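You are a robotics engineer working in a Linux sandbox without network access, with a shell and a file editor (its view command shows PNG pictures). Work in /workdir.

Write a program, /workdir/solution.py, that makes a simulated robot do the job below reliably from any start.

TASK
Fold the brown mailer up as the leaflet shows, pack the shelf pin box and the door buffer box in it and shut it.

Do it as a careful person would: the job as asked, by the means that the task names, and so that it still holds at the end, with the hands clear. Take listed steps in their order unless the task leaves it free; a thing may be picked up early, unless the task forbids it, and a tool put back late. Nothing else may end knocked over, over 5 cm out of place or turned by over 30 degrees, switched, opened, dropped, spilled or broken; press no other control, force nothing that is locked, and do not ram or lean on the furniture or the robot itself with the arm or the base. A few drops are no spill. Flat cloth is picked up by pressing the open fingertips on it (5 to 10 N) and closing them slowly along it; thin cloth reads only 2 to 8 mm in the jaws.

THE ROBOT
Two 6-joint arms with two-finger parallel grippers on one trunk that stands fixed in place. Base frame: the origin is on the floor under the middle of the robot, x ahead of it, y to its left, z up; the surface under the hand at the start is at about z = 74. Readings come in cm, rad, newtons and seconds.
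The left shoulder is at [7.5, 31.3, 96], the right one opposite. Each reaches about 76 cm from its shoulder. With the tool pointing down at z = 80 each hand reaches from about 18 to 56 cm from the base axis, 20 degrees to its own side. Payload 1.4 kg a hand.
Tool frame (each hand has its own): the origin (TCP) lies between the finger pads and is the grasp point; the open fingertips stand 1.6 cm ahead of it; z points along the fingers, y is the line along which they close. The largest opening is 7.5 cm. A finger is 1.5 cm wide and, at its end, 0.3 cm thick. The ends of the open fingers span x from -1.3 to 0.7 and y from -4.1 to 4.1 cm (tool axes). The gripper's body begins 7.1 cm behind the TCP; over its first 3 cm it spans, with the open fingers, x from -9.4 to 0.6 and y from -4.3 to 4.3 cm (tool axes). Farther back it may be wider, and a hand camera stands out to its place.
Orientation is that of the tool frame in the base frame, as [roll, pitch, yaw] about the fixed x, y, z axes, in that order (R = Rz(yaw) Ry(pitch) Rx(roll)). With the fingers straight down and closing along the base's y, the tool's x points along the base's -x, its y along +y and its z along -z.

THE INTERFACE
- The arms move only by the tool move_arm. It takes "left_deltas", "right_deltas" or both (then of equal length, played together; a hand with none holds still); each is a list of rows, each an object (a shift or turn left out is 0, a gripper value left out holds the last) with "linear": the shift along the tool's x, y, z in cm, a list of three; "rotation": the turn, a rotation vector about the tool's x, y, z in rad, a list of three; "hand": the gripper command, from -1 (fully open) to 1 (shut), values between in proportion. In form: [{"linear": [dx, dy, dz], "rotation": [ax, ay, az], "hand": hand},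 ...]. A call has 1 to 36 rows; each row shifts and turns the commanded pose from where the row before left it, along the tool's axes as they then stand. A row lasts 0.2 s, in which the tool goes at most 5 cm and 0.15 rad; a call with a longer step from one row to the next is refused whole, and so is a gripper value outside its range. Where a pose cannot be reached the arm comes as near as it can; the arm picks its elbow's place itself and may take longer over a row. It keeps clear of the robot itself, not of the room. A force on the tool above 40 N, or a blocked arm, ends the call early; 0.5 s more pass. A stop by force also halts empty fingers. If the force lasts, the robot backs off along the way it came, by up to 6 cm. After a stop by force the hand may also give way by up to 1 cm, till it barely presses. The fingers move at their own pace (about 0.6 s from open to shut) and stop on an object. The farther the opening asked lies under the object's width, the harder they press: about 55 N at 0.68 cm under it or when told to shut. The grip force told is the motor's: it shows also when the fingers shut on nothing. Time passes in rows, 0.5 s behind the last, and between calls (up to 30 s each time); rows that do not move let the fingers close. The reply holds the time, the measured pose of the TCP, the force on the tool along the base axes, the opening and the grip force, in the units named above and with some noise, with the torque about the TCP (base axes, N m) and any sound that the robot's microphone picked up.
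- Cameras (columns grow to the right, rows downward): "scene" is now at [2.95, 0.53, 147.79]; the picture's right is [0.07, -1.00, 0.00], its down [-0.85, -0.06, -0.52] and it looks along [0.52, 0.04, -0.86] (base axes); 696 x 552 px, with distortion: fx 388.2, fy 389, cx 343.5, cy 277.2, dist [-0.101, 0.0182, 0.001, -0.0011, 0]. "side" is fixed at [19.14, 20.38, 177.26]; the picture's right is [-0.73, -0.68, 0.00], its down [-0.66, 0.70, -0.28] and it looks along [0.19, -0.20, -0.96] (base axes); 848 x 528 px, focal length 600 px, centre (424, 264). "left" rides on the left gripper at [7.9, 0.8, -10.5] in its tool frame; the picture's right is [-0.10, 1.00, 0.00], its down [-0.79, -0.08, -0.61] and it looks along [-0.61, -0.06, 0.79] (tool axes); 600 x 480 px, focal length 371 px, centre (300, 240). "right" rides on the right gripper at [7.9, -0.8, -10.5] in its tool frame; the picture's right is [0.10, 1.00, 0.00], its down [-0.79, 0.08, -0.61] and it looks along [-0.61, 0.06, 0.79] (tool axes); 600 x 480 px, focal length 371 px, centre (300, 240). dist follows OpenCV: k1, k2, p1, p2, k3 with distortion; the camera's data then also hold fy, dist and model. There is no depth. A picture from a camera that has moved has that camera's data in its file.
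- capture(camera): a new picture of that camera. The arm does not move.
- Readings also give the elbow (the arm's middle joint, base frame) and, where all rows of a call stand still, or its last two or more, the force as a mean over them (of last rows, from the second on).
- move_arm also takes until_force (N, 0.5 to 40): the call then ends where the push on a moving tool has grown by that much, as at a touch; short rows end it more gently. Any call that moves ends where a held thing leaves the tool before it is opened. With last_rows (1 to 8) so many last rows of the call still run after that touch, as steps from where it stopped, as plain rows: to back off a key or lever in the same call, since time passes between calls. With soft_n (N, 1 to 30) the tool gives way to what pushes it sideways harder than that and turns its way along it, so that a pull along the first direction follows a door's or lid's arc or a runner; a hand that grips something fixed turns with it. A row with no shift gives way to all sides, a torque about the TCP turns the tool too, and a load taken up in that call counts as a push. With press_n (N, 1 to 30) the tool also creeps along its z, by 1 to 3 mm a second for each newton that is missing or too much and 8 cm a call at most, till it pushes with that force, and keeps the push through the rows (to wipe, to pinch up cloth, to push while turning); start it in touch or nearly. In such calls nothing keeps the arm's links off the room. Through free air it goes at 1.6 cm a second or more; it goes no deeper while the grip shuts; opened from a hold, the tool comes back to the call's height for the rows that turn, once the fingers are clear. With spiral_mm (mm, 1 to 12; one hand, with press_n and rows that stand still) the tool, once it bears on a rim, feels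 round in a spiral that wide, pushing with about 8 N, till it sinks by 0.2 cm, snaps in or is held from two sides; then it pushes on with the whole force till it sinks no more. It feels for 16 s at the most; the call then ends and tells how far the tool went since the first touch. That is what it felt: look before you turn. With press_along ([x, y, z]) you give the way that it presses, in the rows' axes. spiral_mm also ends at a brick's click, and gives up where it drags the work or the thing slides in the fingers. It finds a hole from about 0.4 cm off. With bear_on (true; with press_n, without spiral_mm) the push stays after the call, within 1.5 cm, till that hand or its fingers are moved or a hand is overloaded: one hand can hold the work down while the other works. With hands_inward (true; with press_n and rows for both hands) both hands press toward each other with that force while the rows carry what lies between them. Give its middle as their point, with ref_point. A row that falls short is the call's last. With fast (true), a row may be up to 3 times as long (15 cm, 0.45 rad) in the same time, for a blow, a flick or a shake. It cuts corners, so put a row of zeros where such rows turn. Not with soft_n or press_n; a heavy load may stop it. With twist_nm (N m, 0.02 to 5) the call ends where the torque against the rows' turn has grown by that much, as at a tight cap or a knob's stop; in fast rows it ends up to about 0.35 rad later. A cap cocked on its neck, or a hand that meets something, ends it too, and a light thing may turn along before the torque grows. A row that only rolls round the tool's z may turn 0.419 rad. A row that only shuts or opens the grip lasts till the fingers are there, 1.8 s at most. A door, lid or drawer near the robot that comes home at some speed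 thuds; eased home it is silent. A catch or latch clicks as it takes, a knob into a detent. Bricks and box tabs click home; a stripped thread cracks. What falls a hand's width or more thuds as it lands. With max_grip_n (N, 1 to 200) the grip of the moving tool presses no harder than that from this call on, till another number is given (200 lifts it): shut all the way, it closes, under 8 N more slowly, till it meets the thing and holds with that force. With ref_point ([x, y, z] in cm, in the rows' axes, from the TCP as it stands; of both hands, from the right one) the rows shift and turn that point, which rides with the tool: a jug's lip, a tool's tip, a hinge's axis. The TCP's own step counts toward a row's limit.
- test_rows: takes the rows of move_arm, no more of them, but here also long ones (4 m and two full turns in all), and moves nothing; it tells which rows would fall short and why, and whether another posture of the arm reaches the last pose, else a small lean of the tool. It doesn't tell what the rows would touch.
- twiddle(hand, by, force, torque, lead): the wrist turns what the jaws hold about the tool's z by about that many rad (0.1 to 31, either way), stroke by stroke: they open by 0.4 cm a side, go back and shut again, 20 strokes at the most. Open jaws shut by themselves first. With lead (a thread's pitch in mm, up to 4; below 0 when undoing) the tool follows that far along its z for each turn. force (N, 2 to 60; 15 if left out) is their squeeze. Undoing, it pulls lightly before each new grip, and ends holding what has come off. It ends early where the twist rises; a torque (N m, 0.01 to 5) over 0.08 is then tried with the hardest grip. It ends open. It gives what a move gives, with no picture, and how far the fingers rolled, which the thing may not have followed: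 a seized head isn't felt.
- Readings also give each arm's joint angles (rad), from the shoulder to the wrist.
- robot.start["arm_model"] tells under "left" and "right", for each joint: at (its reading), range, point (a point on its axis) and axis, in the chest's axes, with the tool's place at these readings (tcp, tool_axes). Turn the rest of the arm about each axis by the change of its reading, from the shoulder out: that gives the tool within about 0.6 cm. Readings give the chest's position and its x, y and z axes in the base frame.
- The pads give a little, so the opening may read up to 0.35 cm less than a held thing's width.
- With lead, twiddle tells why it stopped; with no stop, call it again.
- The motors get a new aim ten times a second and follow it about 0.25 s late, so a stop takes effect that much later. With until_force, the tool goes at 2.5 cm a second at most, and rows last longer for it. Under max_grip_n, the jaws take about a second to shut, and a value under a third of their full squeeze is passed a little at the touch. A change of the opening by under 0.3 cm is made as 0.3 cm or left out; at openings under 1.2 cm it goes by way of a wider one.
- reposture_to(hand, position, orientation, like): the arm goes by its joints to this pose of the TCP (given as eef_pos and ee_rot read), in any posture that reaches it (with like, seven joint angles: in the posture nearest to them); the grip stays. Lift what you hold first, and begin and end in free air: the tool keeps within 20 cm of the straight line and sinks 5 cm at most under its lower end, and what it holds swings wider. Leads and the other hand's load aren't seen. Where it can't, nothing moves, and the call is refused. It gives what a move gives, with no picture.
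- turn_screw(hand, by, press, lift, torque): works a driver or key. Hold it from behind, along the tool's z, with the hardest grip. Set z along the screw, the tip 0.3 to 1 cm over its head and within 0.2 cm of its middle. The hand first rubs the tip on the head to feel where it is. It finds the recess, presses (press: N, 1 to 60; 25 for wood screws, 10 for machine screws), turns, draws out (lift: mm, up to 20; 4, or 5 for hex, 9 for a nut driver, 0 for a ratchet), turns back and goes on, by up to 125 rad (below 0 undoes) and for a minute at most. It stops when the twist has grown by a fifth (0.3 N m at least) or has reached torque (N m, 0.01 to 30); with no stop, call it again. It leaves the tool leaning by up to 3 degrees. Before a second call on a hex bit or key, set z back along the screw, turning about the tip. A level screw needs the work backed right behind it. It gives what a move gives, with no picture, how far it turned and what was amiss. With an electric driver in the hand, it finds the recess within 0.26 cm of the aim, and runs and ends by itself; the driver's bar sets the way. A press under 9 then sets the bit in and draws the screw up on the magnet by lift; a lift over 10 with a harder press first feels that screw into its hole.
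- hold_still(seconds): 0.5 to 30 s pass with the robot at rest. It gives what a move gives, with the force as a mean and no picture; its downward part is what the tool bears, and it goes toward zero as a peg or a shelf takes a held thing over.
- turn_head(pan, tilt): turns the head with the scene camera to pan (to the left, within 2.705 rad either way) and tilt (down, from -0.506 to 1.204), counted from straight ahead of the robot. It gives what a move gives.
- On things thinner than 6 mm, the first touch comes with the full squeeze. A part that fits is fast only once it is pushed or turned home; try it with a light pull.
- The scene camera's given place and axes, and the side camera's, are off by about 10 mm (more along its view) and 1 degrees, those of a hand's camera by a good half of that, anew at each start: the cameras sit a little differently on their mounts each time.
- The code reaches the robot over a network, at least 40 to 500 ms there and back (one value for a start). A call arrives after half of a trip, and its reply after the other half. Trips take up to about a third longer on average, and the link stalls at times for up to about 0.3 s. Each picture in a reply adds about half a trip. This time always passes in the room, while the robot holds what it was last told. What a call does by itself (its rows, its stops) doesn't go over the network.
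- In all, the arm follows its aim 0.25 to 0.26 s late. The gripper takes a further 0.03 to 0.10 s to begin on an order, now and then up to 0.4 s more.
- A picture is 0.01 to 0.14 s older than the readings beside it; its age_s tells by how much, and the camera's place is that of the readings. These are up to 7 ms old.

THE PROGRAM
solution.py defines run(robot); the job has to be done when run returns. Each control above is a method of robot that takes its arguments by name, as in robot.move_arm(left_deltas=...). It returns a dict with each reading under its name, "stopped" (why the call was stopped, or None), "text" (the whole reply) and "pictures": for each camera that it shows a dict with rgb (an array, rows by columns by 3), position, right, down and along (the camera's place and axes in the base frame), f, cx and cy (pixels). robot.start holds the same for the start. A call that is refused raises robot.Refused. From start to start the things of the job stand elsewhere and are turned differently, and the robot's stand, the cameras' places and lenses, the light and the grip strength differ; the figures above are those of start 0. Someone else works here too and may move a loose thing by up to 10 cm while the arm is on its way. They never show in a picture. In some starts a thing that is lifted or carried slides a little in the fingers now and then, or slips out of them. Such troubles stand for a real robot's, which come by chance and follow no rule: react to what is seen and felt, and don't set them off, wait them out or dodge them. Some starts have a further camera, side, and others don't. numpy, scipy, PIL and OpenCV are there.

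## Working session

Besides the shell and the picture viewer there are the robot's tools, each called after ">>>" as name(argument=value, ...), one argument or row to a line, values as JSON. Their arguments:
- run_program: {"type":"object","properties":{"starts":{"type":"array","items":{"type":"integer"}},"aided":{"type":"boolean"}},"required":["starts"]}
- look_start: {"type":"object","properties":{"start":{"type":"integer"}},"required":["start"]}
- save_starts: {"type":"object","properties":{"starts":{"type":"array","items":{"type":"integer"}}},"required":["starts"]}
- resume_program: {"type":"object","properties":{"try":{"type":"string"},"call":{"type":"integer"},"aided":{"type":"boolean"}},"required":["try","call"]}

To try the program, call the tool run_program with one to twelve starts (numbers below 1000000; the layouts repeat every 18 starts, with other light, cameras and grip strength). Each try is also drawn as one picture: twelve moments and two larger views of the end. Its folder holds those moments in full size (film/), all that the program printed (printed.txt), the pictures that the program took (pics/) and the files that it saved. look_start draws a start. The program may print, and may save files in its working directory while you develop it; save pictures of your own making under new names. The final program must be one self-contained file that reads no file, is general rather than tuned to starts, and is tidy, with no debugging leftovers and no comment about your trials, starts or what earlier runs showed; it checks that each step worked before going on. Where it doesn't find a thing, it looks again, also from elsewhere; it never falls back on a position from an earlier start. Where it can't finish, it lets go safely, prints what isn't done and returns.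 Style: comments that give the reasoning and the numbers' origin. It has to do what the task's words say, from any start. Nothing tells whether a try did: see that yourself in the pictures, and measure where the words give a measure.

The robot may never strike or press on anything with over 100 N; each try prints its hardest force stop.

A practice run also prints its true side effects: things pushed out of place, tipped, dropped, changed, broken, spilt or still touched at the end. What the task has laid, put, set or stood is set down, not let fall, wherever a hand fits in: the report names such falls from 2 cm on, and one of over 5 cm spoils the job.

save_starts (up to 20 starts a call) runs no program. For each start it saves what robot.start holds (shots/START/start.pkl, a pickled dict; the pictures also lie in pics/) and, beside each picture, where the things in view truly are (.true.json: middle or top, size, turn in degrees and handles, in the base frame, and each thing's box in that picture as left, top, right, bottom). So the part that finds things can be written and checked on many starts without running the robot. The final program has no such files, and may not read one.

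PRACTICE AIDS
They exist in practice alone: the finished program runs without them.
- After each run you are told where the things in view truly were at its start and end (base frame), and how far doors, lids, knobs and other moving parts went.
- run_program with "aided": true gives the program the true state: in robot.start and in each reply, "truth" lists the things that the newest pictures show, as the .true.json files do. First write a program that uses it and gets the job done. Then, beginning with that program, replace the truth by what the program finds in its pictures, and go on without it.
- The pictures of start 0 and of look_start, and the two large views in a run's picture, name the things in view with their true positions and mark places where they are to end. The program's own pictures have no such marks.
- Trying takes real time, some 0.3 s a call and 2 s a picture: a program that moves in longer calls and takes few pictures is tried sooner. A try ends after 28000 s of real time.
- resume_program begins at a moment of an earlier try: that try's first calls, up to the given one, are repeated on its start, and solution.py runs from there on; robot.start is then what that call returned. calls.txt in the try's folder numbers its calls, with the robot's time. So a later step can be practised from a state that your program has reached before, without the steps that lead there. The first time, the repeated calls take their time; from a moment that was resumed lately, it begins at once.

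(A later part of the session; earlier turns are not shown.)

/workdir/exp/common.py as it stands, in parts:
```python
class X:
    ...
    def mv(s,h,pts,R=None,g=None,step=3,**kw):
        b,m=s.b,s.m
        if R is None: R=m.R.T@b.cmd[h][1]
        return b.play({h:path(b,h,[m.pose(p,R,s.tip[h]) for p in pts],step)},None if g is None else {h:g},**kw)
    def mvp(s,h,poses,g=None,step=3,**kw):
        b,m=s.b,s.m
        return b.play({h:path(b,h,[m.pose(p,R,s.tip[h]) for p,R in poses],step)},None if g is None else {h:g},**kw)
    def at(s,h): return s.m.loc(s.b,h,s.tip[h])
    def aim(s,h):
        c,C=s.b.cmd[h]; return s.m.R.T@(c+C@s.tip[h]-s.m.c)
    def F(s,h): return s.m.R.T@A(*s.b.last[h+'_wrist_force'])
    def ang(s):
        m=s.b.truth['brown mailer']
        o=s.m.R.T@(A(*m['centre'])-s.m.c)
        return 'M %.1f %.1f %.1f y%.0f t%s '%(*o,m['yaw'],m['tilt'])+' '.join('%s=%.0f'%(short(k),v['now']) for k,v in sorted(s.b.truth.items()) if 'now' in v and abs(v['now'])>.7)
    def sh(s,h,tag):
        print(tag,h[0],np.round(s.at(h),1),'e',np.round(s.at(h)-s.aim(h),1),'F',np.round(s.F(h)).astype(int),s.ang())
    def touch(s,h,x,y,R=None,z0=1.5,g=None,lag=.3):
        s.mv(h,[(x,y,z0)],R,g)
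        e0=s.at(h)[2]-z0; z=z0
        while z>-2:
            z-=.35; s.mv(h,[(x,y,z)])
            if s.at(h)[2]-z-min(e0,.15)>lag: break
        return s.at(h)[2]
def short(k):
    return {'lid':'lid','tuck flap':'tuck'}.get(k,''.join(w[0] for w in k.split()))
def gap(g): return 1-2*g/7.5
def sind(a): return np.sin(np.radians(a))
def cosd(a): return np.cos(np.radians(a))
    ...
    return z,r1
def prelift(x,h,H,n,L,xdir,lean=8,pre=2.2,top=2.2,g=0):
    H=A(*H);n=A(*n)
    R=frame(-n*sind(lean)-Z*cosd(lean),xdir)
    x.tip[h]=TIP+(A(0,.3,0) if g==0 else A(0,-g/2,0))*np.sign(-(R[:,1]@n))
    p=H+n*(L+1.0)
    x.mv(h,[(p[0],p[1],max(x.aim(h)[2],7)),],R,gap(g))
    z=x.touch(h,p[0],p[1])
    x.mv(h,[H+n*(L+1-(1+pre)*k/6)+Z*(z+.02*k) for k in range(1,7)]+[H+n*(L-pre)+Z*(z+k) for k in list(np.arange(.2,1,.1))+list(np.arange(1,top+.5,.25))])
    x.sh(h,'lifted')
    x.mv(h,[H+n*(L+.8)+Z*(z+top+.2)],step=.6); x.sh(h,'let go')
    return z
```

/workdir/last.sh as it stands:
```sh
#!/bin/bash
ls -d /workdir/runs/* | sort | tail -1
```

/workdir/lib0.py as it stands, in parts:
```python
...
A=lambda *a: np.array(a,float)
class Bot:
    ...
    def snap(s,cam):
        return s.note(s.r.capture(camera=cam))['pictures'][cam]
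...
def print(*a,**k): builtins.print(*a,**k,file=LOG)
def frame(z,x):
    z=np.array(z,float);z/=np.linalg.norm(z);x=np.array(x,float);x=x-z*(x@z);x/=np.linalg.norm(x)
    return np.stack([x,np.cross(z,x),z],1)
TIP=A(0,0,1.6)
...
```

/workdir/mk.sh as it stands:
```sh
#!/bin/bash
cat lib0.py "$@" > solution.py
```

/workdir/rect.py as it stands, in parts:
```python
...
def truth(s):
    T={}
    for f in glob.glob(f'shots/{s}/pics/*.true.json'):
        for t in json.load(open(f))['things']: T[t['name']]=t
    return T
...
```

>>> run_program(
  starts=[11],
  aided=true,
)

```text
start 11: the program ran to its end; ended at 125 s after 63 calls; force stops 1, the hardest at 56 N; side effects: spares is still touched; picture: runs/010_start11/film.png
truly, at the start (base frame, cm): brown mailer middle [33.2, -1.3, 74.1], turned -87.0 degrees; shelf pin box middle [29.4, 31.2, 74.9], turned 13.0 degrees; brown mailer inside top [33.6, -1.2, 74.3], turned -87.0 degrees; door buffer box middle [28.2, -37.7, 74.9], turned 40.0 degrees; brown mailer left outer wall middle [32.4, 12.7, 74.1], turned to 0.0 degrees (shut 90.0, open 0.0); brown mailer right wall top middle [34.3, -18.7, 74.1], turned to 0.0 degrees (shut 90.0, open 0.0); brown mailer left wall top middle [32.2, 16.2, 74.1], turned to 0.0 degrees (shut 90.0, open 0.0); brown mailer right inner wall middle [34.5, -22.1, 74.1], turned to 0.0 degrees (shut 90.0, open 0.0); brown mailer right outer wall middle [34.1, -15.2, 74.1], turned to 0.0 degrees (shut 90.0, open 0.0); brown mailer left inner wall middle [32.0, 19.6, 74.1], turned to 0.0 degrees (shut 90.0, open 0.0); brown mailer left front ear middle [22.8, 11.6, 74.1], turned to -0.0 degrees (shut 90.0, open 0.0); brown mailer right back ear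 middle [43.7, -14.1, 74.1], turned to 0.0 degrees (shut 90.0, open 0.0); brown mailer left back ear middle [42.1, 12.8, 74.1], turned to 0.0 degrees (shut 90.0, open 0.0); brown mailer right front ear middle [24.4, -15.3, 74.1], turned to -0.0 degrees (shut 90.0, open 0.0); brown mailer front wall middle [23.5, -1.8, 74.1], turned to 0.0 degrees (shut 90.0, open 0.0); brown mailer back wall middle [43.0, -0.7, 74.1], turned to -0.0 degrees (shut 90.0, open 0.0)
truly, at the end (base frame, cm): brown mailer middle [33.5, -1.6, 74.1], turned -86.0 degrees; shelf pin box middle [29.4, 31.2, 74.9], turned 13.0 degrees; brown mailer inside top [33.9, -1.6, 74.3], turned -86.0 degrees; door buffer box middle [28.2, -37.7, 74.9], turned 40.0 degrees; brown mailer right inner wall middle [34.9, -22.5, 74.2], turned to 0.0 degrees (shut 90.0, open 0.0); brown mailer right wall top middle [34.6, -19.1, 74.2], turned to -0.0 degrees (shut 90.0, open 0.0); brown mailer left outer wall middle [32.6, 12.3, 74.2], turned to 0.0 degrees (shut 90.0, open 0.0); brown mailer right outer wall middle [34.4, -15.6, 74.2], turned to 0.0 degrees (shut 90.0, open 0.0); brown mailer left wall top middle [32.3, 15.8, 74.2], turned to -0.0 degrees (shut 90.0, open 0.0); brown mailer left front ear middle [22.9, 11.2, 74.2], turned to 0.0 degrees (shut 90.0, open 0.0); brown mailer front wall middle [23.7, -2.3, 74.2], turned to 0.0 degrees (shut 90.0, open 0.0); brown mailer left inner wall middle [32.1, 19.2, 74.2], turned to -0.0 degrees (shut 90.0, open 0.0); brown mailer left back ear middle [42.2, 12.5, 74.2], turned to 0.0 degrees (shut 90.0, open 0.0); brown mailer right front ear middle [24.7, -15.7, 74.2], turned to -0.0 degrees (shut 90.0, open 0.0); brown mailer right back ear middle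 [44.0, -14.4, 74.2], turned to 0.0 degrees (shut 90.0, open 0.0); brown mailer back wall middle [43.3, -1.0, 74.2], turned to 0.0 degrees (shut 90.0, open 0.0)
truly, parts that move: brown mailer left outer wall turns from 90 (shut) to 0 (open) degrees: 0 at the start, 0 to 0 on the way, 0 at the end; brown mailer right wall top turns from 90 (shut) to 0 (open) degrees: 0 at the start, 0 to 5.4 on the way, -0 at the end; brown mailer left wall top turns from 90 (shut) to 0 (open) degrees: 0 at the start, 0 to 0 on the way, -0 at the end; brown mailer right inner wall turns from 90 (shut) to 0 (open) degrees: 0 at the start, 0 to 5.1 on the way, 0 at the end; brown mailer right outer wall turns from 90 (shut) to 0 (open) degrees: 0 at the start, 0 to 3.7 on the way, 0 at the end; brown mailer left inner wall turns from 90 (shut) to 0 (open) degrees: 0 at the start, 0 to 0 on the way, -0 at the end; brown mailer left front ear turns from 90 (shut) to 0 (open) degrees: -0 at the start, -0 to -0 on the way, 0 at the end; brown mailer right back ear turns from 90 (shut) to 0 (open) degrees: 0 at the start, 0 to 0.2 on the way, 0 at the end
```

```bash
cd /workdir; d=$(./last.sh); cat $d/log.txt | cut -c1-200
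```

```text
   TEXT ['stopped in row 1 (left hand): the force on the tool passed its limit at 56 N (the readings are from after the stop); the commanded pose is now the measured one']
   resync left [ 0.04 -0.12  1.07]
hold l [-8.  -2.1  0.1] e [-0.  -0.1  0.2] F [-9 -4 32] M 0.1 0.1 0.1 y-86 t0 
lifted r [14.8  9.6  2. ] e [ 0.4 -0.  -0.2] F [-1  5 -1] M 0.1 0.1 0.1 y-86 t0 
let go r [17.5  9.6  2. ] e [ 0.1 -0.  -0.2] F [-1  5 -1] M 0.1 0.1 0.1 y-86 t0 
under r [15.6  9.7  0. ] e [ 0.5  0.1 -0. ] F [4 3 2] M 0.1 0.1 0.1 y-86 t0 
to 30 r [14.7  9.7  2. ] e [ 0.3  0.1 -0.2] F [-1  5 -3] M 0.1 0.1 0.1 y-86 t0 
   back r [15.2  9.7  0.5] e [0.1 0.1 0.1] F [0 0 2] M 0.1 0.1 0.1 y-86 t0 
to 50 r [13.6  9.8  3.2] e [ 0.2  0.2 -0.3] F [ 0  1 -3] M 0.1 0.1 0.1 y-86 t0 
   back r [15.3  9.8  0.5] e [0.2 0.2 0.1] F [ 0 -1  2] M 0.1 0.1 0.1 y-86 t0 
to 70 r [12.2  9.8  4. ] e [ 0.1  0.2 -0.3] F [ 0  5 -2] M 0.1 0.1 0.1 y-86 t0 
   back r [15.2  9.7  0.4] e [0.1 0.1 0. ] F [ 0 -3  2] M 0.1 0.1 0.1 y-86 t0 
to 90 r [10.8  9.7  4.4] e [ 0.3  0.1 -0.2] F [ 0  3 -1] M 0.2 0.1 0.1 y-86 t0 
   back r [15.1  9.8  0.8] e [0.1 0.2 0.1] F [-1 -2  2] M 0.2 0.1 0.1 y-86 t0 
to 110 r [9.  9.7 4.4] e [0.1 0.1 0.2] F [ 0 -4  1] M 0.2 0.1 0.1 y-86 t0 
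   back r [14.5  9.8  2.4] e [0.1 0.2 0.1] F [ 0 -1  2] M 0.2 0.1 0.1 y-86 t0 
to 130 r [7.6 9.7 3.6] e [0.  0.1 0.1] F [ 1 -4  1] M 0.2 0.2 0.1 y-86 t0 
   back r [13.6  9.8  3.6] e [0.2 0.2 0.1] F [-1 -1  1] M 0.2 0.2 0.1 y-86 t0 
to 150 r [6.6 9.8 2.4] e [0.1 0.2 0.2] F [ 1 -2  2] M 0.2 0.2 0.1 y-86 t0 
   back r [12.2  9.8  4.3] e [ 0.2  0.2 -0. ] F [-1  1 -1] M 0.2 0.2 0.1 y-86 t0 
20 s r [18.2  9.9 11.8] e [ 0.2  0.1 -0.2] F [ 1  0 -2] M 0.3 0.2 0.1 y-86 t0 
lifted r [23.7 -0.8  1.9] e [ 2.   0.2 -0.2] F [ 6  1 -1] M 0.3 0.2 0.1 y-86 t0 riw=5 row=4 rwt=5
let go r [24.8 -0.9  2.1] e [0.1 0.1 0. ] F [-1 -3  0] M 0.3 0.2 0.1 y-86 t0 
under r [21.6 -1.  -0. ] e [ 0.3  0.  -0. ] F [ 2  2 -1] M 0.3 0.2 0.1 y-86 t0 
to 30 r [20.3 -0.9  4.9] e [ 0.4  0.1 -0.2] F [ 0 -1 -3] M 0.3 0.3 0.1 y-86 t0 
   back r [21.4 -0.9  0.8] e [0.1 0.1 0. ] F [-1 -1  2] M 0.3 0.3 0.1 y-86 t0 
to 60 r [16.3 -0.9  8.9] e [ 0.2  0.1 -0. ] F [ 1  2 -2] M 0.3 0.3 0.1 y-86 t0 
   back r [21.3 -0.9  0.9] e [0.1 0.1 0.1] F [-2 -2  1] M 0.3 0.3 0.1 y-86 t0 
to 90 r [10.9 -1.  10.4] e [0.1 0.  0. ] F [ 0  1 -1] M 0.3 0.3 0.1 y-86 t0 
   back r [21.3 -0.8  1.9] e [0.2 0.2 0.2] F [-1 -3  2] M 0.3 0.3 0.1 y-86 t0 
```

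```bash
cd /workdir; python3 - <<'E'
s=open('exp/common.py').read()
a=s.index('    def touch');b=s.index('def short')
s=s[:a]+'''    def touch(s,h,x,y,R=None,z0=1.3,g=None,force=5):
        s.mv(h,[(x,y,z0+.5),(x,y,z0)],R,g)
        f0=min(s.F(h)[2],3); z=z0
        while z>-2.5:
            z-=.22; s.mv(h,[(x,y,z)])
            if s.F(h)[2]-f0>force and s.at(h)[2]-z>.1: break
        return s.at(h)[2]
    def bear(s,h,f):
        for k in range(8):
            d=f-s.F(h)[2]
            if abs(d)<3: break
            s.mv(h,[s.aim(h)-A(0,0,np.clip(d/45,-.4,.3))])
'''+s[b:]
s=s[:s.index('def prelift')]+'''
def prelift(x,h,H,n,L,xdir,lean=8,pre=2.6,top=2.0,g=0,tag=''):
    H=A(*H);n=A(*n)
    R=frame(-n*sind(lean)-Z*cosd(lean),xdir)
    x.tip[h]=TIP+(A(0,.3,0) if g==0 else A(0,-g/2,0))*np.sign(-(R[:,1]@n))
    p=H+n*(L+.8)
    x.mv(h,[(p[0],p[1],max(x.aim(h)[2],5)),],R,gap(g))
    z=x.touch(h,p[0],p[1]); f=x.F(h)[2]
    x.mv(h,[H+n*(L+.8-(.8+pre)*k/8)+Z*(z-.1) for k in range(1,9)]+[H+n*(L-pre)+Z*(z+k) for k in np.arange(-.1,.5,.03)])
    r=lambda: (x.at(h)-H)@n
    s='%s z%.2f f%.0f | edge %.1f h%.2f F%.0f,%.0f'%(tag,z,f,r()-L,x.at(h)[2]-z,x.F(h)@n,x.F(h)[2])
    x.mv(h,[H+n*(L-pre)+Z*(z+k) for k in np.arange(.6,top+.31,.15)])
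    s+=' | up %.1f h%.2f %s'%(r()-L,x.at(h)[2]-z,x.ang()[22:])
    zz=x.at(h)[2]; r0=r()
    x.mv(h,[H+n*(L-pre+(r0+1-L+pre)*k/12)+Z*(z+top+.3-.5*k/12) for k in range(1,13)])
    print(s,'| free',x.ang()[22:])
    return z
'''
open('exp/common.py','w').write(s)
E
cat > exp/e8.py <<'E'
def run(robot):
    x=X(robot); b=x.b
    x.mv('right',[(25,0,20)]); x.mv('left',[(-25,0,20)]); b.snap('scene');b.snap('side')
    RL=frame([.5,.1,-1],[-1,0,0]); h='right'
    x.mv('left',[(-8,-2,10)],RL,1); z=x.touch('left',-8,-2); x.bear('left',20); x.sh('left','hold')
    R=frame((-sind(30),0,-cosd(30)),(0,-1,0))
    for g,lean in ((0,8),(4,8),(0,14),(4,3)):
        z=prelift(x,h,(10.8,-1,0),(1,0,0),13.1,(0,-1,0),g=g,lean=lean,tag='side g%d l%d'%(g,lean))
        x.mv(h,[(25,-1,5),(23,-1,5),(23,-1,z+.5),(23,-1,5)],step=1.5)
    for g,lean in ((4,8),(0,14),(0,8)):
        z=prelift(x,h,(10.5,9.6,0),(1,0,0),6.1,(0,-1,0),g=g,lean=lean,tag='ear g%d l%d'%(g,lean))
        if lean==8 and g==0: break
        x.mv(h,[(18,9.6,5),(15,9.6,5),(15,9.6,z+.5),(15,9.6,5)],step=1.5)
    if b.truth['right back ear']['now']<6: return
    x.mv(h,[(17.5,9.6,z+.3)],R); r=4.6
    def arc(H,y,r,a0,a1): x.mv(h,[(H+r*cosd(a),y,z+.2+r*sind(a)) for a in np.linspace(a0,a1,14)])
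    x.mv(h,[(10.5+r,9.6,z+.3)],step=.4); x.sh(h,'under')
    a0=5
    for a in (30,50,70,90,110,130,150):
        arc(10.5,9.6,r,a0,a); x.sh(h,'to %d'%a)
        a0=max(5,a-80)
        arc(10.5,9.6,r,a,a0); x.sh(h,'   back')
    robot.hold_still(seconds=20); x.mv('right',[(18,9.8,3),(18,9.8,12)]); x.sh('right','20 s');b.snap('side')
E
./mk.sh exp/common.py exp/e8.py
```

```text
(no output)
```

>>> run_program(
  starts=[11],
  aided=true,
)

```text
start 11: the program ran to its end; ended at 184 s after 116 calls; force stops 0; side effects: spares is still touched; picture: runs/011_start11/film.png
truly, at the start (base frame, cm): brown mailer middle [33.2, -1.3, 74.1], turned -87.0 degrees; shelf pin box middle [29.4, 31.2, 74.9], turned 13.0 degrees; brown mailer inside top [33.6, -1.2, 74.3], turned -87.0 degrees; door buffer box middle [28.2, -37.7, 74.9], turned 40.0 degrees; brown mailer left outer wall middle [32.4, 12.7, 74.1], turned to 0.0 degrees (shut 90.0, open 0.0); brown mailer right wall top middle [34.3, -18.7, 74.1], turned to 0.0 degrees (shut 90.0, open 0.0); brown mailer left wall top middle [32.2, 16.2, 74.1], turned to 0.0 degrees (shut 90.0, open 0.0); brown mailer right inner wall middle [34.5, -22.1, 74.1], turned to 0.0 degrees (shut 90.0, open 0.0); brown mailer right outer wall middle [34.1, -15.2, 74.1], turned to 0.0 degrees (shut 90.0, open 0.0); brown mailer left inner wall middle [32.0, 19.6, 74.1], turned to 0.0 degrees (shut 90.0, open 0.0); brown mailer left front ear middle [22.8, 11.6, 74.1], turned to -0.0 degrees (shut 90.0, open 0.0); brown mailer right back ear middle [43.7, -14.1, 74.1], turned to 0.0 degrees (shut 90.0, open 0.0); brown mailer left back ear middle [42.1, 12.8, 74.1], turned to 0.0 degrees (shut 90.0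, open 0.0); brown mailer right front ear middle [24.4, -15.3, 74.1], turned to -0.0 degrees (shut 90.0, open 0.0); brown mailer front wall middle [23.5, -1.8, 74.1], turned to 0.0 degrees (shut 90.0, open 0.0); brown mailer back wall middle [43.0, -0.7, 74.1], turned to -0.0 degrees (shut 90.0, open 0.0)
truly, at the end (base frame, cm): brown mailer middle [33.5, -1.3, 74.1], turned -86.0 degrees; shelf pin box middle [29.4, 31.2, 74.9], turned 13.0 degrees; brown mailer inside top [33.9, -1.2, 74.3], turned -86.0 degrees; door buffer box middle [28.2, -37.7, 74.9], turned 40.0 degrees; brown mailer right back ear middle [44.1, -14.0, 74.3], turned to 3.5 degrees (shut 90.0, open 0.0); brown mailer left outer wall middle [32.5, 12.7, 74.2], turned to 0.0 degrees (shut 90.0, open 0.0); brown mailer left wall top middle [32.2, 16.2, 74.2], turned to -0.0 degrees (shut 90.0, open 0.0); brown mailer left front ear middle [22.9, 11.5, 74.2], turned to 0.0 degrees (shut 90.0, open 0.0); brown mailer right wall top middle [34.7, -18.7, 74.2], turned to -0.1 degrees (shut 90.0, open 0.0); brown mailer right inner wall middle [35.0, -22.1, 74.1], turned to 0.1 degrees (shut 90.0, open 0.0); brown mailer right outer wall middle [34.5, -15.2, 74.2], turned to 0.0 degrees (shut 90.0, open 0.0); brown mailer front wall middle [23.7, -2.0, 74.2], turned to 0.0 degrees (shut 90.0, open 0.0); brown mailer right lid wing middle [53.9, -11.9, 74.2], turned to 0.0 degrees (shut 90.0, open 0.0); brown mailer left inner wall middle [32.0, 19.6, 74.2], turned to -0.0 degrees (shut 90.0, open 0.0); brown mailer left back ear middle [42.2, 12.9, 74.2], turned to 0.0 degrees (shut 90.0, open 0.0); brown mailer back wall middle [43.3, -0.6, 74.1], turned to -0.0 degrees (shut 90.0, open 0.0)
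truly, parts that move: brown mailer left outer wall turns from 90 (shut) to 0 (open) degrees: 0 at the start, 0 to 0 on the way, 0 at the end; brown mailer right wall top turns from 90 (shut) to 0 (open) degrees: 0 at the start, -0.1 to 5.4 on the way, -0.1 at the end; brown mailer left wall top turns from 90 (shut) to 0 (open) degrees: 0 at the start, 0 to 0 on the way, -0 at the end; brown mailer right inner wall turns from 90 (shut) to 0 (open) degrees: 0 at the start, 0 to 5.1 on the way, 0.1 at the end; brown mailer right outer wall turns from 90 (shut) to 0 (open) degrees: 0 at the start, 0 to 3.8 on the way, 0 at the end; brown mailer left inner wall turns from 90 (shut) to 0 (open) degrees: 0 at the start, 0 to 0 on the way, -0 at the end; brown mailer left front ear turns from 90 (shut) to 0 (open) degrees: -0 at the start, -0 to -0 on the way, 0 at the end; brown mailer right back ear turns from 90 (shut) to 0 (open) degrees: 0 at the start, 0 to 16.7 on the way, 3.5 at the end
```

```bash
cd /workdir; d=$(./last.sh); cat $d/log.txt | cut -c1-200
```

```text
hold l [-8.1 -2.   0.4] e [-0.1  0.   0.3] F [-5 -5 19] M 0.0 0.0 0.1 y-87 t0 
side g0 l8 z-0.24 f11 | edge -0.3 h0.16 F7,-2 | up -0.5 h2.03  riw=5 row=3 rwt=5 | free  
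side g4 l8 z-0.24 f11 | edge -0.3 h0.24 F7,-1 | up -0.4 h2.15 riw=5 row=4 rwt=5 | free 
side g0 l14 z-0.35 f13 | edge -0.3 h0.19 F9,4 | up -0.4 h1.81  riw=4 row=3 rwt=4 | free  riw=1
side g4 l3 z-0.17 f9 | edge -2.2 h0.43 F-0,-1 | up -2.3 h2.18  | free 
ear g4 l8 z-0.24 f10 | edge -0.7 h0.24 F4,-1 | up -0.9 h1.96 rbe=16 | free rbe=1
ear g0 l14 z-0.31 f10 | edge -0.7 h0.22 F5,1 | up -1.0 h1.84  rbe=16 | free  rbe=2
ear g0 l8 z-0.25 f9 | edge -0.8 h0.21 F5,-1 | up -1.0 h1.92 rbe=17 | free rbe=4
```

```bash
cd /workdir; cat >> exp/common.py <<'E'

def lift(x,h,H,n,L,xdir,lean=10,pre=2.6,end=45,g=0,tag='',let=True):
    H=A(*H);n=A(*n)
    R=frame(-n*sind(lean)-Z*cosd(lean),xdir)
    x.tip[h]=TIP+(A(0,.3,0) if g==0 else A(0,-g/2,0))*np.sign(-(R[:,1]@n))
    p=H+n*(L+.8)
    x.mv(h,[(p[0],p[1],max(x.aim(h)[2],5)),],R,gap(g))
    z=x.touch(h,p[0],p[1]); f=x.F(h)[2]
    x.mv(h,[H+n*(L+.8-(.8+pre)*k/8)+Z*(z-.1) for k in range(1,9)]+[H+n*(L-pre)+Z*(z+k) for k in np.arange(-.1,.5,.03)])
    e=(x.at(h)-H)@n-L; H=H+n*e+Z*(z+.1); pre+=e
    s='%s z%.2f f%.0f | edge %.1f F%.0f,%.0f'%(tag,z,f,e,x.F(h)@n,x.F(h)[2])
    arc=lambda a: H+n*L*cosd(a)+Z*L*sind(a)
    a0=np.degrees(.4/L)
    x.mv(h,[arc(a)-n*pre*np.interp(a,[15,50],[1,.4])+Z*.15 for a in np.linspace(a0,end,22)])
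    s+=' | up %s %s'%(np.round(x.at(h)-arc(end),1),x.ang()[22:])
    if let:
        p=x.aim(h); q=arc(end)+n*2.5-Z*1.0
        x.mv(h,[q],step=.3)
    print(s,'| free',x.ang()[22:])
    return z,e
E
cat > exp/e9.py <<'E'
def run(robot):
    x=X(robot); b=x.b
    x.mv('right',[(25,0,20)]); x.mv('left',[(-25,0,20)]); b.snap('scene');b.snap('side')
    RL=frame([.5,.1,-1],[-1,0,0]); h='right'
    x.mv('left',[(-8,-2,10)],RL,1); z=x.touch('left',-8,-2); x.bear('left',20); x.sh('left','hold')
    R=frame((-sind(35),0,-cosd(35)),(0,-1,0))
    z,e=lift(x,h,(10.5,9.6,0),(1,0,0),6.0,(0,-1,0),tag='ear',end=50)
    def arc(H,y,r,a0,a1): x.mv(h,[(H+e+r*cosd(a),y,z+.2+r*sind(a)) for a in np.linspace(a0,a1,14)])
    if b.truth['right back ear']['now']>8:
        x.mv(h,[(17.5,9.6,z+.5)],R); r=4.8
        x.mv(h,[(10.5+e+r,9.6,z+.5)],step=.4); x.sh(h,'under')
        a0=5
        for a in (50,70,90,110,130,150):
            arc(10.5,9.6,r,a0,a); s=x.ang()[22:]
            a0=max(5,a-95)
            arc(10.5,9.6,r,a,a0); print(a,s,'->',x.ang()[22:])
        robot.hold_still(seconds=20); x.mv('right',[(18,9.8,3),(18,9.8,12)]); x.sh('right','20 s');b.snap('side')
    x.mv(h,[(22,-1,12)])
    z,e=lift(x,h,(10.8,-2,0),(1,0,0),13.1,(0,-1,0),tag='side',end=20,let=False)
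    b.snap('right')
    p=x.aim(h)
    x.mvp(h,[(p+A(-.5,0,.5),frame((-sind(50),0,-cosd(50)),(0,-1,0)))],step=.3); x.sh(h,'leaned')
    b.snap('right')
    r=10.5;a0=20
    for a in (40,60,75):
        arc(10.8,-2,r,a0,a); x.sh(h,'to %d'%a); a0=a
    b.snap('side')
    arc(10.8,-2,r,a0,10); x.sh(h,'back')
E
./mk.sh exp/common.py exp/e9.py
```

```text
(no output)
```

>>> run_program(
  starts=[11],
  aided=true,
)

```text
start 11: the program ran to its end; ended at 143 s after 65 calls; force stops 0; side effects: spares is still touched; picture: runs/012_start11/film.png
truly, at the start (base frame, cm): brown mailer middle [33.2, -1.3, 74.1], turned -87.0 degrees; shelf pin box middle [29.4, 31.2, 74.9], turned 13.0 degrees; brown mailer inside top [33.6, -1.2, 74.3], turned -87.0 degrees; door buffer box middle [28.2, -37.7, 74.9], turned 40.0 degrees; brown mailer left outer wall middle [32.4, 12.7, 74.1], turned to 0.0 degrees (shut 90.0, open 0.0); brown mailer right wall top middle [34.3, -18.7, 74.1], turned to 0.0 degrees (shut 90.0, open 0.0); brown mailer left wall top middle [32.2, 16.2, 74.1], turned to 0.0 degrees (shut 90.0, open 0.0); brown mailer right inner wall middle [34.5, -22.1, 74.1], turned to 0.0 degrees (shut 90.0, open 0.0); brown mailer right outer wall middle [34.1, -15.2, 74.1], turned to 0.0 degrees (shut 90.0, open 0.0); brown mailer left inner wall middle [32.0, 19.6, 74.1], turned to 0.0 degrees (shut 90.0, open 0.0); brown mailer left front ear middle [22.8, 11.6, 74.1], turned to -0.0 degrees (shut 90.0, open 0.0); brown mailer right back ear middle [43.7, -14.1, 74.1], turned to 0.0 degrees (shut 90.0, open 0.0); brown mailer left back ear middle [42.1, 12.8, 74.1], turned to 0.0 degrees (shut 90.0, open 0.0); brown mailer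 right front ear middle [24.4, -15.3, 74.1], turned to -0.0 degrees (shut 90.0, open 0.0); brown mailer front wall middle [23.5, -1.8, 74.1], turned to 0.0 degrees (shut 90.0, open 0.0); brown mailer back wall middle [43.0, -0.7, 74.1], turned to -0.0 degrees (shut 90.0, open 0.0)
truly, at the end (base frame, cm): brown mailer middle [33.4, -1.4, 74.1], turned -86.0 degrees; shelf pin box middle [29.4, 31.2, 74.9], turned 13.0 degrees; brown mailer inside top [33.8, -1.3, 74.3], turned -86.0 degrees; door buffer box middle [28.2, -37.7, 74.9], turned 40.0 degrees; brown mailer right inner wall middle [34.8, -22.2, 74.2], turned to -0.5 degrees (shut 90.0, open 0.0); brown mailer left outer wall middle [32.5, 12.6, 74.2], turned to 0.0 degrees (shut 90.0, open 0.0); brown mailer right wall top middle [34.6, -18.8, 74.2], turned to -0.6 degrees (shut 90.0, open 0.0); brown mailer left wall top middle [32.2, 16.1, 74.2], turned to -0.0 degrees (shut 90.0, open 0.0); brown mailer right outer wall middle [34.4, -15.3, 74.2], turned to 0.7 degrees (shut 90.0, open 0.0); brown mailer left front ear middle [22.9, 11.5, 74.2], turned to 0.0 degrees (shut 90.0, open 0.0); brown mailer front wall middle [23.7, -2.0, 74.2], turned to 0.0 degrees (shut 90.0, open 0.0); brown mailer right front ear middle [24.7, -15.5, 74.2], turned to 0.0 degrees (shut 90.0, open 0.0); brown mailer left inner wall middle [32.0, 19.5, 74.2], turned to -0.0 degrees (shut 90.0, open 0.0); brown mailer left back ear middle [42.2, 12.8, 74.2], turned to 0.0 degrees (shut 90.0, open 0.0); brown mailer back wall middle [43.2, -0.7, 74.2], turned to 0.0 degrees (shut 90.0, open 0.0); brown mailer right back ear middle [43.8, -11.9, 77.0], turned to 75.2 degrees (shut 90.0, open 0.0)
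truly, parts that move: brown mailer left outer wall turns from 90 (shut) to 0 (open) degrees: 0 at the start, 0 to 0 on the way, 0 at the end; brown mailer right wall top turns from 90 (shut) to 0 (open) degrees: 0 at the start, -0.6 to 0 on the way, -0.6 at the end; brown mailer left wall top turns from 90 (shut) to 0 (open) degrees: 0 at the start, 0 to 0 on the way, -0 at the end; brown mailer right inner wall turns from 90 (shut) to 0 (open) degrees: 0 at the start, -0.5 to 0 on the way, -0.5 at the end; brown mailer right outer wall turns from 90 (shut) to 0 (open) degrees: 0 at the start, 0 to 0.8 on the way, 0.7 at the end; brown mailer left inner wall turns from 90 (shut) to 0 (open) degrees: 0 at the start, 0 to 0 on the way, -0 at the end; brown mailer left front ear turns from 90 (shut) to 0 (open) degrees: -0 at the start, -0 to -0 on the way, 0 at the end; brown mailer right back ear turns from 90 (shut) to 0 (open) degrees: 0 at the start, 0 to 146.5 on the way, 75.2 at the end
```

```bash
cd /workdir; d=$(./last.sh); cat $d/log.txt | cut -c1-200
```

```text
hold l [-8.1 -1.9  0.4] e [-0.1  0.1  0.4] F [-4 -4 22] M 0.0 0.0 0.1 y-87 t0 
ear z-0.26 f7 | edge -0.6 F7,1 | up [ 0.3  0.  -0.1] rbe=45 | free rbe=19
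under r [15.1  9.5  0. ] e [ 0.4 -0.1 -0.2] F [3 3 0] M 0.0 0.1 0.1 y-86 t0 rbe=18
50 rbe=52 -> rbe=28
70 rbe=68 -> rbe=33
90 rbe=88 -> rbe=43
110 rbe=107 -> rbe=53
130 rbe=125 -> rbe=64
150 rbe=146 -> rbe=75
20 s r [18.1  9.8 11.8] e [ 0.1 -0.  -0.2] F [ 0 -1 -1] M 0.0 0.2 0.1 y-86 t0 rbe=75
side z-0.26 f7 | edge 0.1 F12,2 | up [-2.4  0.1  0.1] rbe=75 row=1 | free rbe=75 row=1
leaned r [20.1 -2.   5. ] e [-0.1  0.   0. ] F [-1 -3  1] M 0.0 0.2 0.1 y-86 t0 rbe=75
to 40 r [18.8 -2.1  6.5] e [-0.1 -0.1 -0.2] F [ 2  2 -2] M 0.0 0.2 0.1 y-86 t0 rbe=75
to 60 r [16.1 -2.1  8.9] e [ 0.  -0.1 -0.2] F [ 3  4 -2] M 0.0 0.2 0.1 y-86 t0 rbe=75
to 75 r [13.6 -2.   9.9] e [-0.  -0.  -0.2] F [ 1  3 -2] M 0.0 0.2 0.1 y-86 t0 rbe=75
back r [21.  -2.   1.9] e [-0.2 -0.   0.2] F [-2 -2  1] M 0.1 0.2 0.1 y-86 t0 rbe=75
```

```bash
cd /workdir
python3 - <<'E'
s=open('exp/common.py').read()
s=s.replace("""    x.mv(h,[H+n*(L+.8-(.8+pre)*k/8)+Z*(z-.1) for k in range(1,9)]+[H+n*(L-pre)+Z*(z+k) for k in np.arange(-.1,.5,.03)])
    e=""","""    x.mv(h,[H+n*(L+.8-(.8+pre)*k/8)+Z*(z-.1) for k in range(1,9)]+[H+n*(L-pre)+Z*(z+k) for k in np.arange(-.1,.3,.03)])
    for k in range(6):
        if x.F(h)[2]<0 or x.at(h)[2]>z+.4: break
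        x.mv(h,[x.aim(h)+Z*.025*j for j in range(1,7)])
    e=""")
s=s.replace("a0=np.degrees(.4/L)","a0=np.degrees((x.aim(h)[2]-H[2]-.1)/L)")
open('exp/common.py','w').write(s)
E
cat > exp/e10.py <<'E'
def run(robot):
    x=X(robot); b=x.b
    x.mv('right',[(25,0,20)]); x.mv('left',[(-25,0,20)]); b.snap('scene');b.snap('side')
    RL=frame([.7,.1,-1],[-1,0,0]); h='right'
    x.mv('left',[(-9,2,10)],RL,1); z=x.touch('left',-9,2); x.bear('left',25); x.sh('left','hold')
    x0=7;L=6.3
    z,e=lift(x,h,(x0,-6.65,0),(0,-1,0),L,(1,0,0),lean=7,tag='front',end=48)
    H=A(x0,-6.65-e,z+.15);n=A(0,-1,0);d=1.4
    def P(a): return H+(n*L*cosd(a)+Z*(L*sind(a)-d) if a<90 else n*(L-d)*cosd(a)+Z*(L-d)*sind(a))
    def arc(a0,a1): x.mv(h,[P(a) for a in np.linspace(a0,a1,int(abs(a1-a0)/4)+2)])
    if b.truth['front wall']['now']<8: return
    x.mv(h,[P(17)+n*1.5,P(17)],step=.6)
    a0=17
    for a in (50,70,90,110,130,150,165,172):
        arc(a0,a); x.sh(h,'to %d'%a); a0=a
    b.snap('side')
    arc(172,70); x.sh(h,'back')
    arc(70,172); x.sh(h,'again'); robot.hold_still(seconds=15); arc(172,70); x.sh(h,'back')
    x.mv(h,[P(70)+Z*8]); robot.hold_still(seconds=15);b.snap('side'); x.mv(h,[P(70)+Z*8]); x.sh(h,'end')
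E
./mk.sh exp/common.py exp/e10.py
```

```text
(no output)
```

>>> run_program(
  starts=[8,3],
  aided=true,
)

```text
start 8: the program ran to its end; ended at 46 s after 29 calls; force stops 0; side effects: spares is still touched; picture: runs/013_start8/film.png
truly, at the start (base frame, cm): brown mailer middle [41.6, 3.1, 74.1], turned -67.0 degrees; shelf pin box middle [49.6, 35.2, 74.9], turned 164.0 degrees; brown mailer inside top [41.9, 3.3, 74.3], turned -67.0 degrees; door buffer box middle [35.9, -30.4, 74.9], turned 176.0 degrees; brown mailer front wall middle [32.6, -0.7, 74.1], turned to 0.0 degrees (shut 90.0, open 0.0); brown mailer right front ear middle [37.9, -13.1, 74.1], turned to -0.0 degrees (shut 90.0, open 0.0); brown mailer left front ear middle [27.4, 11.8, 74.1], turned to -0.0 degrees (shut 90.0, open 0.0); brown mailer right outer wall middle [47.0, -9.8, 74.1], turned to 0.0 degrees (shut 90.0, open 0.0); brown mailer right wall top middle [48.4, -13.0, 74.1], turned to 0.0 degrees (shut 90.0, open 0.0); brown mailer right inner wall middle [49.7, -16.1, 74.1], turned to 0.0 degrees (shut 90.0, open 0.0); brown mailer left inner wall middle [33.4, 22.4, 74.1], turned to 0.0 degrees (shut 90.0, open 0.0); brown mailer left outer wall middle [36.1, 16.0, 74.1], turned to 0.0 degrees (shut 90.0, open 0.0); brown mailer back wall middle [50.6, 7.0, 74.1], turned to -0.0 degrees (shut 90.0, open 0.0); brown mailer left wall top middle [34.8, 19.2, 74.1], turned to 0.0 degrees (shut 90.0, open 0.0); brown mailer right back ear middle [55.7, -5.5, 74.1], turned to 0.0 degrees (shut 90.0, open 0.0); brown mailer left back ear middle [45.2, 19.3, 74.1], turned to 0.0 degrees (shut 90.0, open 0.0)
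truly, at the end (base frame, cm): brown mailer middle [42.6, 2.9, 74.1], turned -65.0 degrees; shelf pin box middle [49.6, 35.2, 74.9], turned 164.0 degrees; brown mailer inside top [42.9, 3.0, 74.3], turned -65.0 degrees; door buffer box middle [35.9, -30.4, 74.9], turned 176.0 degrees; brown mailer left outer wall middle [36.6, 15.5, 74.2], turned to 0.0 degrees (shut 90.0, open 0.0); brown mailer left wall top middle [35.2, 18.7, 74.2], turned to -0.0 degrees (shut 90.0, open 0.0); brown mailer left back ear middle [45.6, 19.2, 74.2], turned to 0.0 degrees (shut 90.0, open 0.0); brown mailer front wall middle [33.7, -1.3, 74.2], turned to 1.3 degrees (shut 90.0, open 0.0); brown mailer right front ear middle [39.5, -13.4, 74.2], turned to 0.0 degrees (shut 90.0, open 0.0); brown mailer left inner wall middle [33.7, 21.8, 74.2], turned to -0.0 degrees (shut 90.0, open 0.0); brown mailer left front ear middle [28.1, 11.0, 74.2], turned to 0.0 degrees (shut 90.0, open 0.0); brown mailer back wall middle [51.5, 7.0, 74.1], turned to 0.0 degrees (shut 90.0, open 0.0); brown mailer right outer wall middle [48.5, -9.8, 74.2], turned to -0.0 degrees (shut 90.0, open 0.0); brown mailer left lid wing middle [55.2, 22.1, 74.2], turned to 0.0 degrees (shut 90.0, open 0.0); brown mailer right wall top middle [50.0, -13.0, 74.1], turned to 0.0 degrees (shut 90.0, open 0.0); brown mailer lid middle [60.2, 11.1, 74.2], turned to 0.0 degrees (shut 90.0, open 0.0)
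truly, parts that move: brown mailer front wall turns from 90 (shut) to 0 (open) degrees: 0 at the start, 0 to 1.3 on the way, 1.3 at the end; brown mailer right front ear turns from 90 (shut) to 0 (open) degrees: -0 at the start, -0 to -0 on the way, 0 at the end; brown mailer left front ear turns from 90 (shut) to 0 (open) degrees: -0 at the start, -0 to -0 on the way, 0 at the end; brown mailer right outer wall turns from 90 (shut) to 0 (open) degrees: 0 at the start, 0 to 0 on the way, -0 at the end; brown mailer right wall top turns from 90 (shut) to 0 (open) degrees: 0 at the start, 0 to 0 on the way, 0 at the end; brown mailer right inner wall turns from 90 (shut) to 0 (open) degrees: 0 at the start, 0 to 0 on the way, -0 at the end; brown mailer left inner wall turns from 90 (shut) to 0 (open) degrees: 0 at the start, 0 to 0 on the way, -0 at the end; brown mailer left outer wall turns from 90 (shut) to 0 (open) degrees: 0 at the start, 0 to 0 on the way, 0 at the end

start 3: the program ran to its end; ended at 45 s after 26 calls; force stops 0; side effects: spares is still touched; picture: runs/013_start3/film.png
truly, at the start (base frame, cm): brown mailer middle [44.5, 13.1, 74.1], turned -78.0 degrees; shelf pin box middle [53.0, 47.8, 74.9], turned 116.0 degrees; brown mailer inside top [44.9, 13.2, 74.3], turned -78.0 degrees; door buffer box middle [44.9, -29.7, 74.9], turned -117.0 degrees; brown mailer left front ear middle [32.3, 24.3, 74.1], turned to -0.0 degrees (shut 90.0, open 0.0); brown mailer front wall middle [35.0, 11.1, 74.1], turned to 0.0 degrees (shut 90.0, open 0.0); brown mailer left outer wall middle [41.6, 26.8, 74.1], turned to 0.0 degrees (shut 90.0, open 0.0); brown mailer left wall top middle [40.9, 30.2, 74.1], turned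 to 0.0 degrees (shut 90.0, open 0.0); brown mailer left inner wall middle [40.2, 33.6, 74.1], turned to 0.0 degrees (shut 90.0, open 0.0); brown mailer right front ear middle [37.9, -2.1, 74.1], turned to -0.0 degrees (shut 90.0, open 0.0); brown mailer left back ear middle [51.2, 28.3, 74.1], turned to 0.0 degrees (shut 90.0, open 0.0); brown mailer back wall middle [54.2, 15.2, 74.1], turned to -0.0 degrees (shut 90.0, open 0.0); brown mailer right outer wall middle [47.5, -0.6, 74.1], turned to 0.0 degrees (shut 90.0, open 0.0); brown mailer right wall top middle [48.2, -4.0, 74.1], turned to 0.0 degrees (shut 90.0, open 0.0); brown mailer right back ear middle [56.8, 1.9, 74.1], turned to 0.0 degrees (shut 90.0, open 0.0); brown mailer right inner wall middle [48.9, -7.4, 74.1], turned to 0.0 degrees (shut 90.0, open 0.0)
truly, at the end (base frame, cm): brown mailer middle [45.7, 12.9, 74.1], turned -73.0 degrees; shelf pin box middle [53.0, 47.8, 74.9], turned 116.0 degrees; brown mailer inside top [46.1, 13.0, 74.3], turned -73.0 degrees; door buffer box middle [44.9, -29.7, 74.9], turned -117.0 degrees; brown mailer left outer wall middle [41.7, 26.3, 74.2], turned to 0.0 degrees (shut 90.0, open 0.0); brown mailer left wall top middle [40.7, 29.6, 74.2], turned to -0.0 degrees (shut 90.0, open 0.0); brown mailer left back ear middle [51.1, 28.6, 74.2], turned to 0.0 degrees (shut 90.0, open 0.0); brown mailer front wall middle [36.4, 10.1, 74.2], turned to 0.0 degrees (shut 90.0, open 0.0); brown mailer right front ear middle [40.4, -2.8, 74.2], turned to 0.0 degrees (shut 90.0, open 0.0); brown mailer left inner wall middle [39.7, 32.9, 74.2], turned to -0.0 degrees (shut 90.0, open 0.0); brown mailer left front ear middle [32.6, 23.0, 74.2], turned to 0.0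 degrees (shut 90.0, open 0.0); brown mailer back wall middle [55.1, 15.7, 74.1], turned to 0.0 degrees (shut 90.0, open 0.0); brown mailer right outer wall middle [49.8, -0.5, 74.2], turned to 0.0 degrees (shut 90.0, open 0.0); brown mailer left lid wing middle [61.0, 30.1, 74.2], turned to 0.0 degrees (shut 90.0, open 0.0); brown mailer right wall top middle [50.8, -3.9, 74.2], turned to 0.0 degrees (shut 90.0, open 0.0); brown mailer lid middle [64.3, 18.5, 74.1], turned to -0.0 degrees (shut 90.0, open 0.0)
truly, parts that move: brown mailer left front ear turns from 90 (shut) to 0 (open) degrees: -0 at the start, -0 to -0 on the way, 0 at the end; brown mailer front wall turns from 90 (shut) to 0 (open) degrees: 0 at the start, 0 to 0.3 on the way, 0 at the end; brown mailer left outer wall turns from 90 (shut) to 0 (open) degrees: 0 at the start, 0 to 0 on the way, 0 at the end; brown mailer left wall top turns from 90 (shut) to 0 (open) degrees: 0 at the start, 0 to 0 on the way, -0 at the end; brown mailer left inner wall turns from 90 (shut) to 0 (open) degrees: 0 at the start, 0 to 0 on the way, -0 at the end; brown mailer right front ear turns from 90 (shut) to 0 (open) degrees: -0 at the start, -0 to -0 on the way, 0 at the end; brown mailer left back ear turns from 90 (shut) to 0 (open) degrees: 0 at the start, 0 to 0 on the way, 0 at the end; brown mailer back wall turns from 90 (shut) to 0 (open) degrees: -0 at the start, -0 to -0 on the way, 0 at the end
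```

```bash
cd /workdir; for d in $(ls -d runs/* | tail -2); do echo $d; cat $d/log.txt | cut -c1-200; done
```

```text
runs/013_start3
   TEXT ['right hand out of reach, approached as far as the arm can: row 10 (row 10: joint 4 at its end (1 is at the shoulder); short by 1.0 cm and 0.0 rad)']
   resync right [-3.21 -8.53 -0.13]
hold l [-9.   1.9  0.7] e [ 0.  -0.1  0.8] F [-6 -4 22] M 0.0 0.1 0.1 y-78 t0 
front z0.18 f9 | edge -1.4 F4,-0 | up [ 0.   0.4 -0.2]  | free 
runs/013_start8
   TEXT ['right hand out of reach, approached as far as the arm can: row 7 (row 7: joint 4 at its end (1 is at the shoulder); short by 1.0 cm and 0.0 rad)']
   resync right [-8.51  4.08  2.1 ]
hold l [-8.8  2.1 -0.1] e [0.2 0.1 0.5] F [-9 -6 22] M 0.3 0.1 0.1 y-67 t0 
front z-0.06 f11 | edge -0.7 F4,-1 | up [-0.1  0.7 -0.2] fw=1 | free fw=1
```

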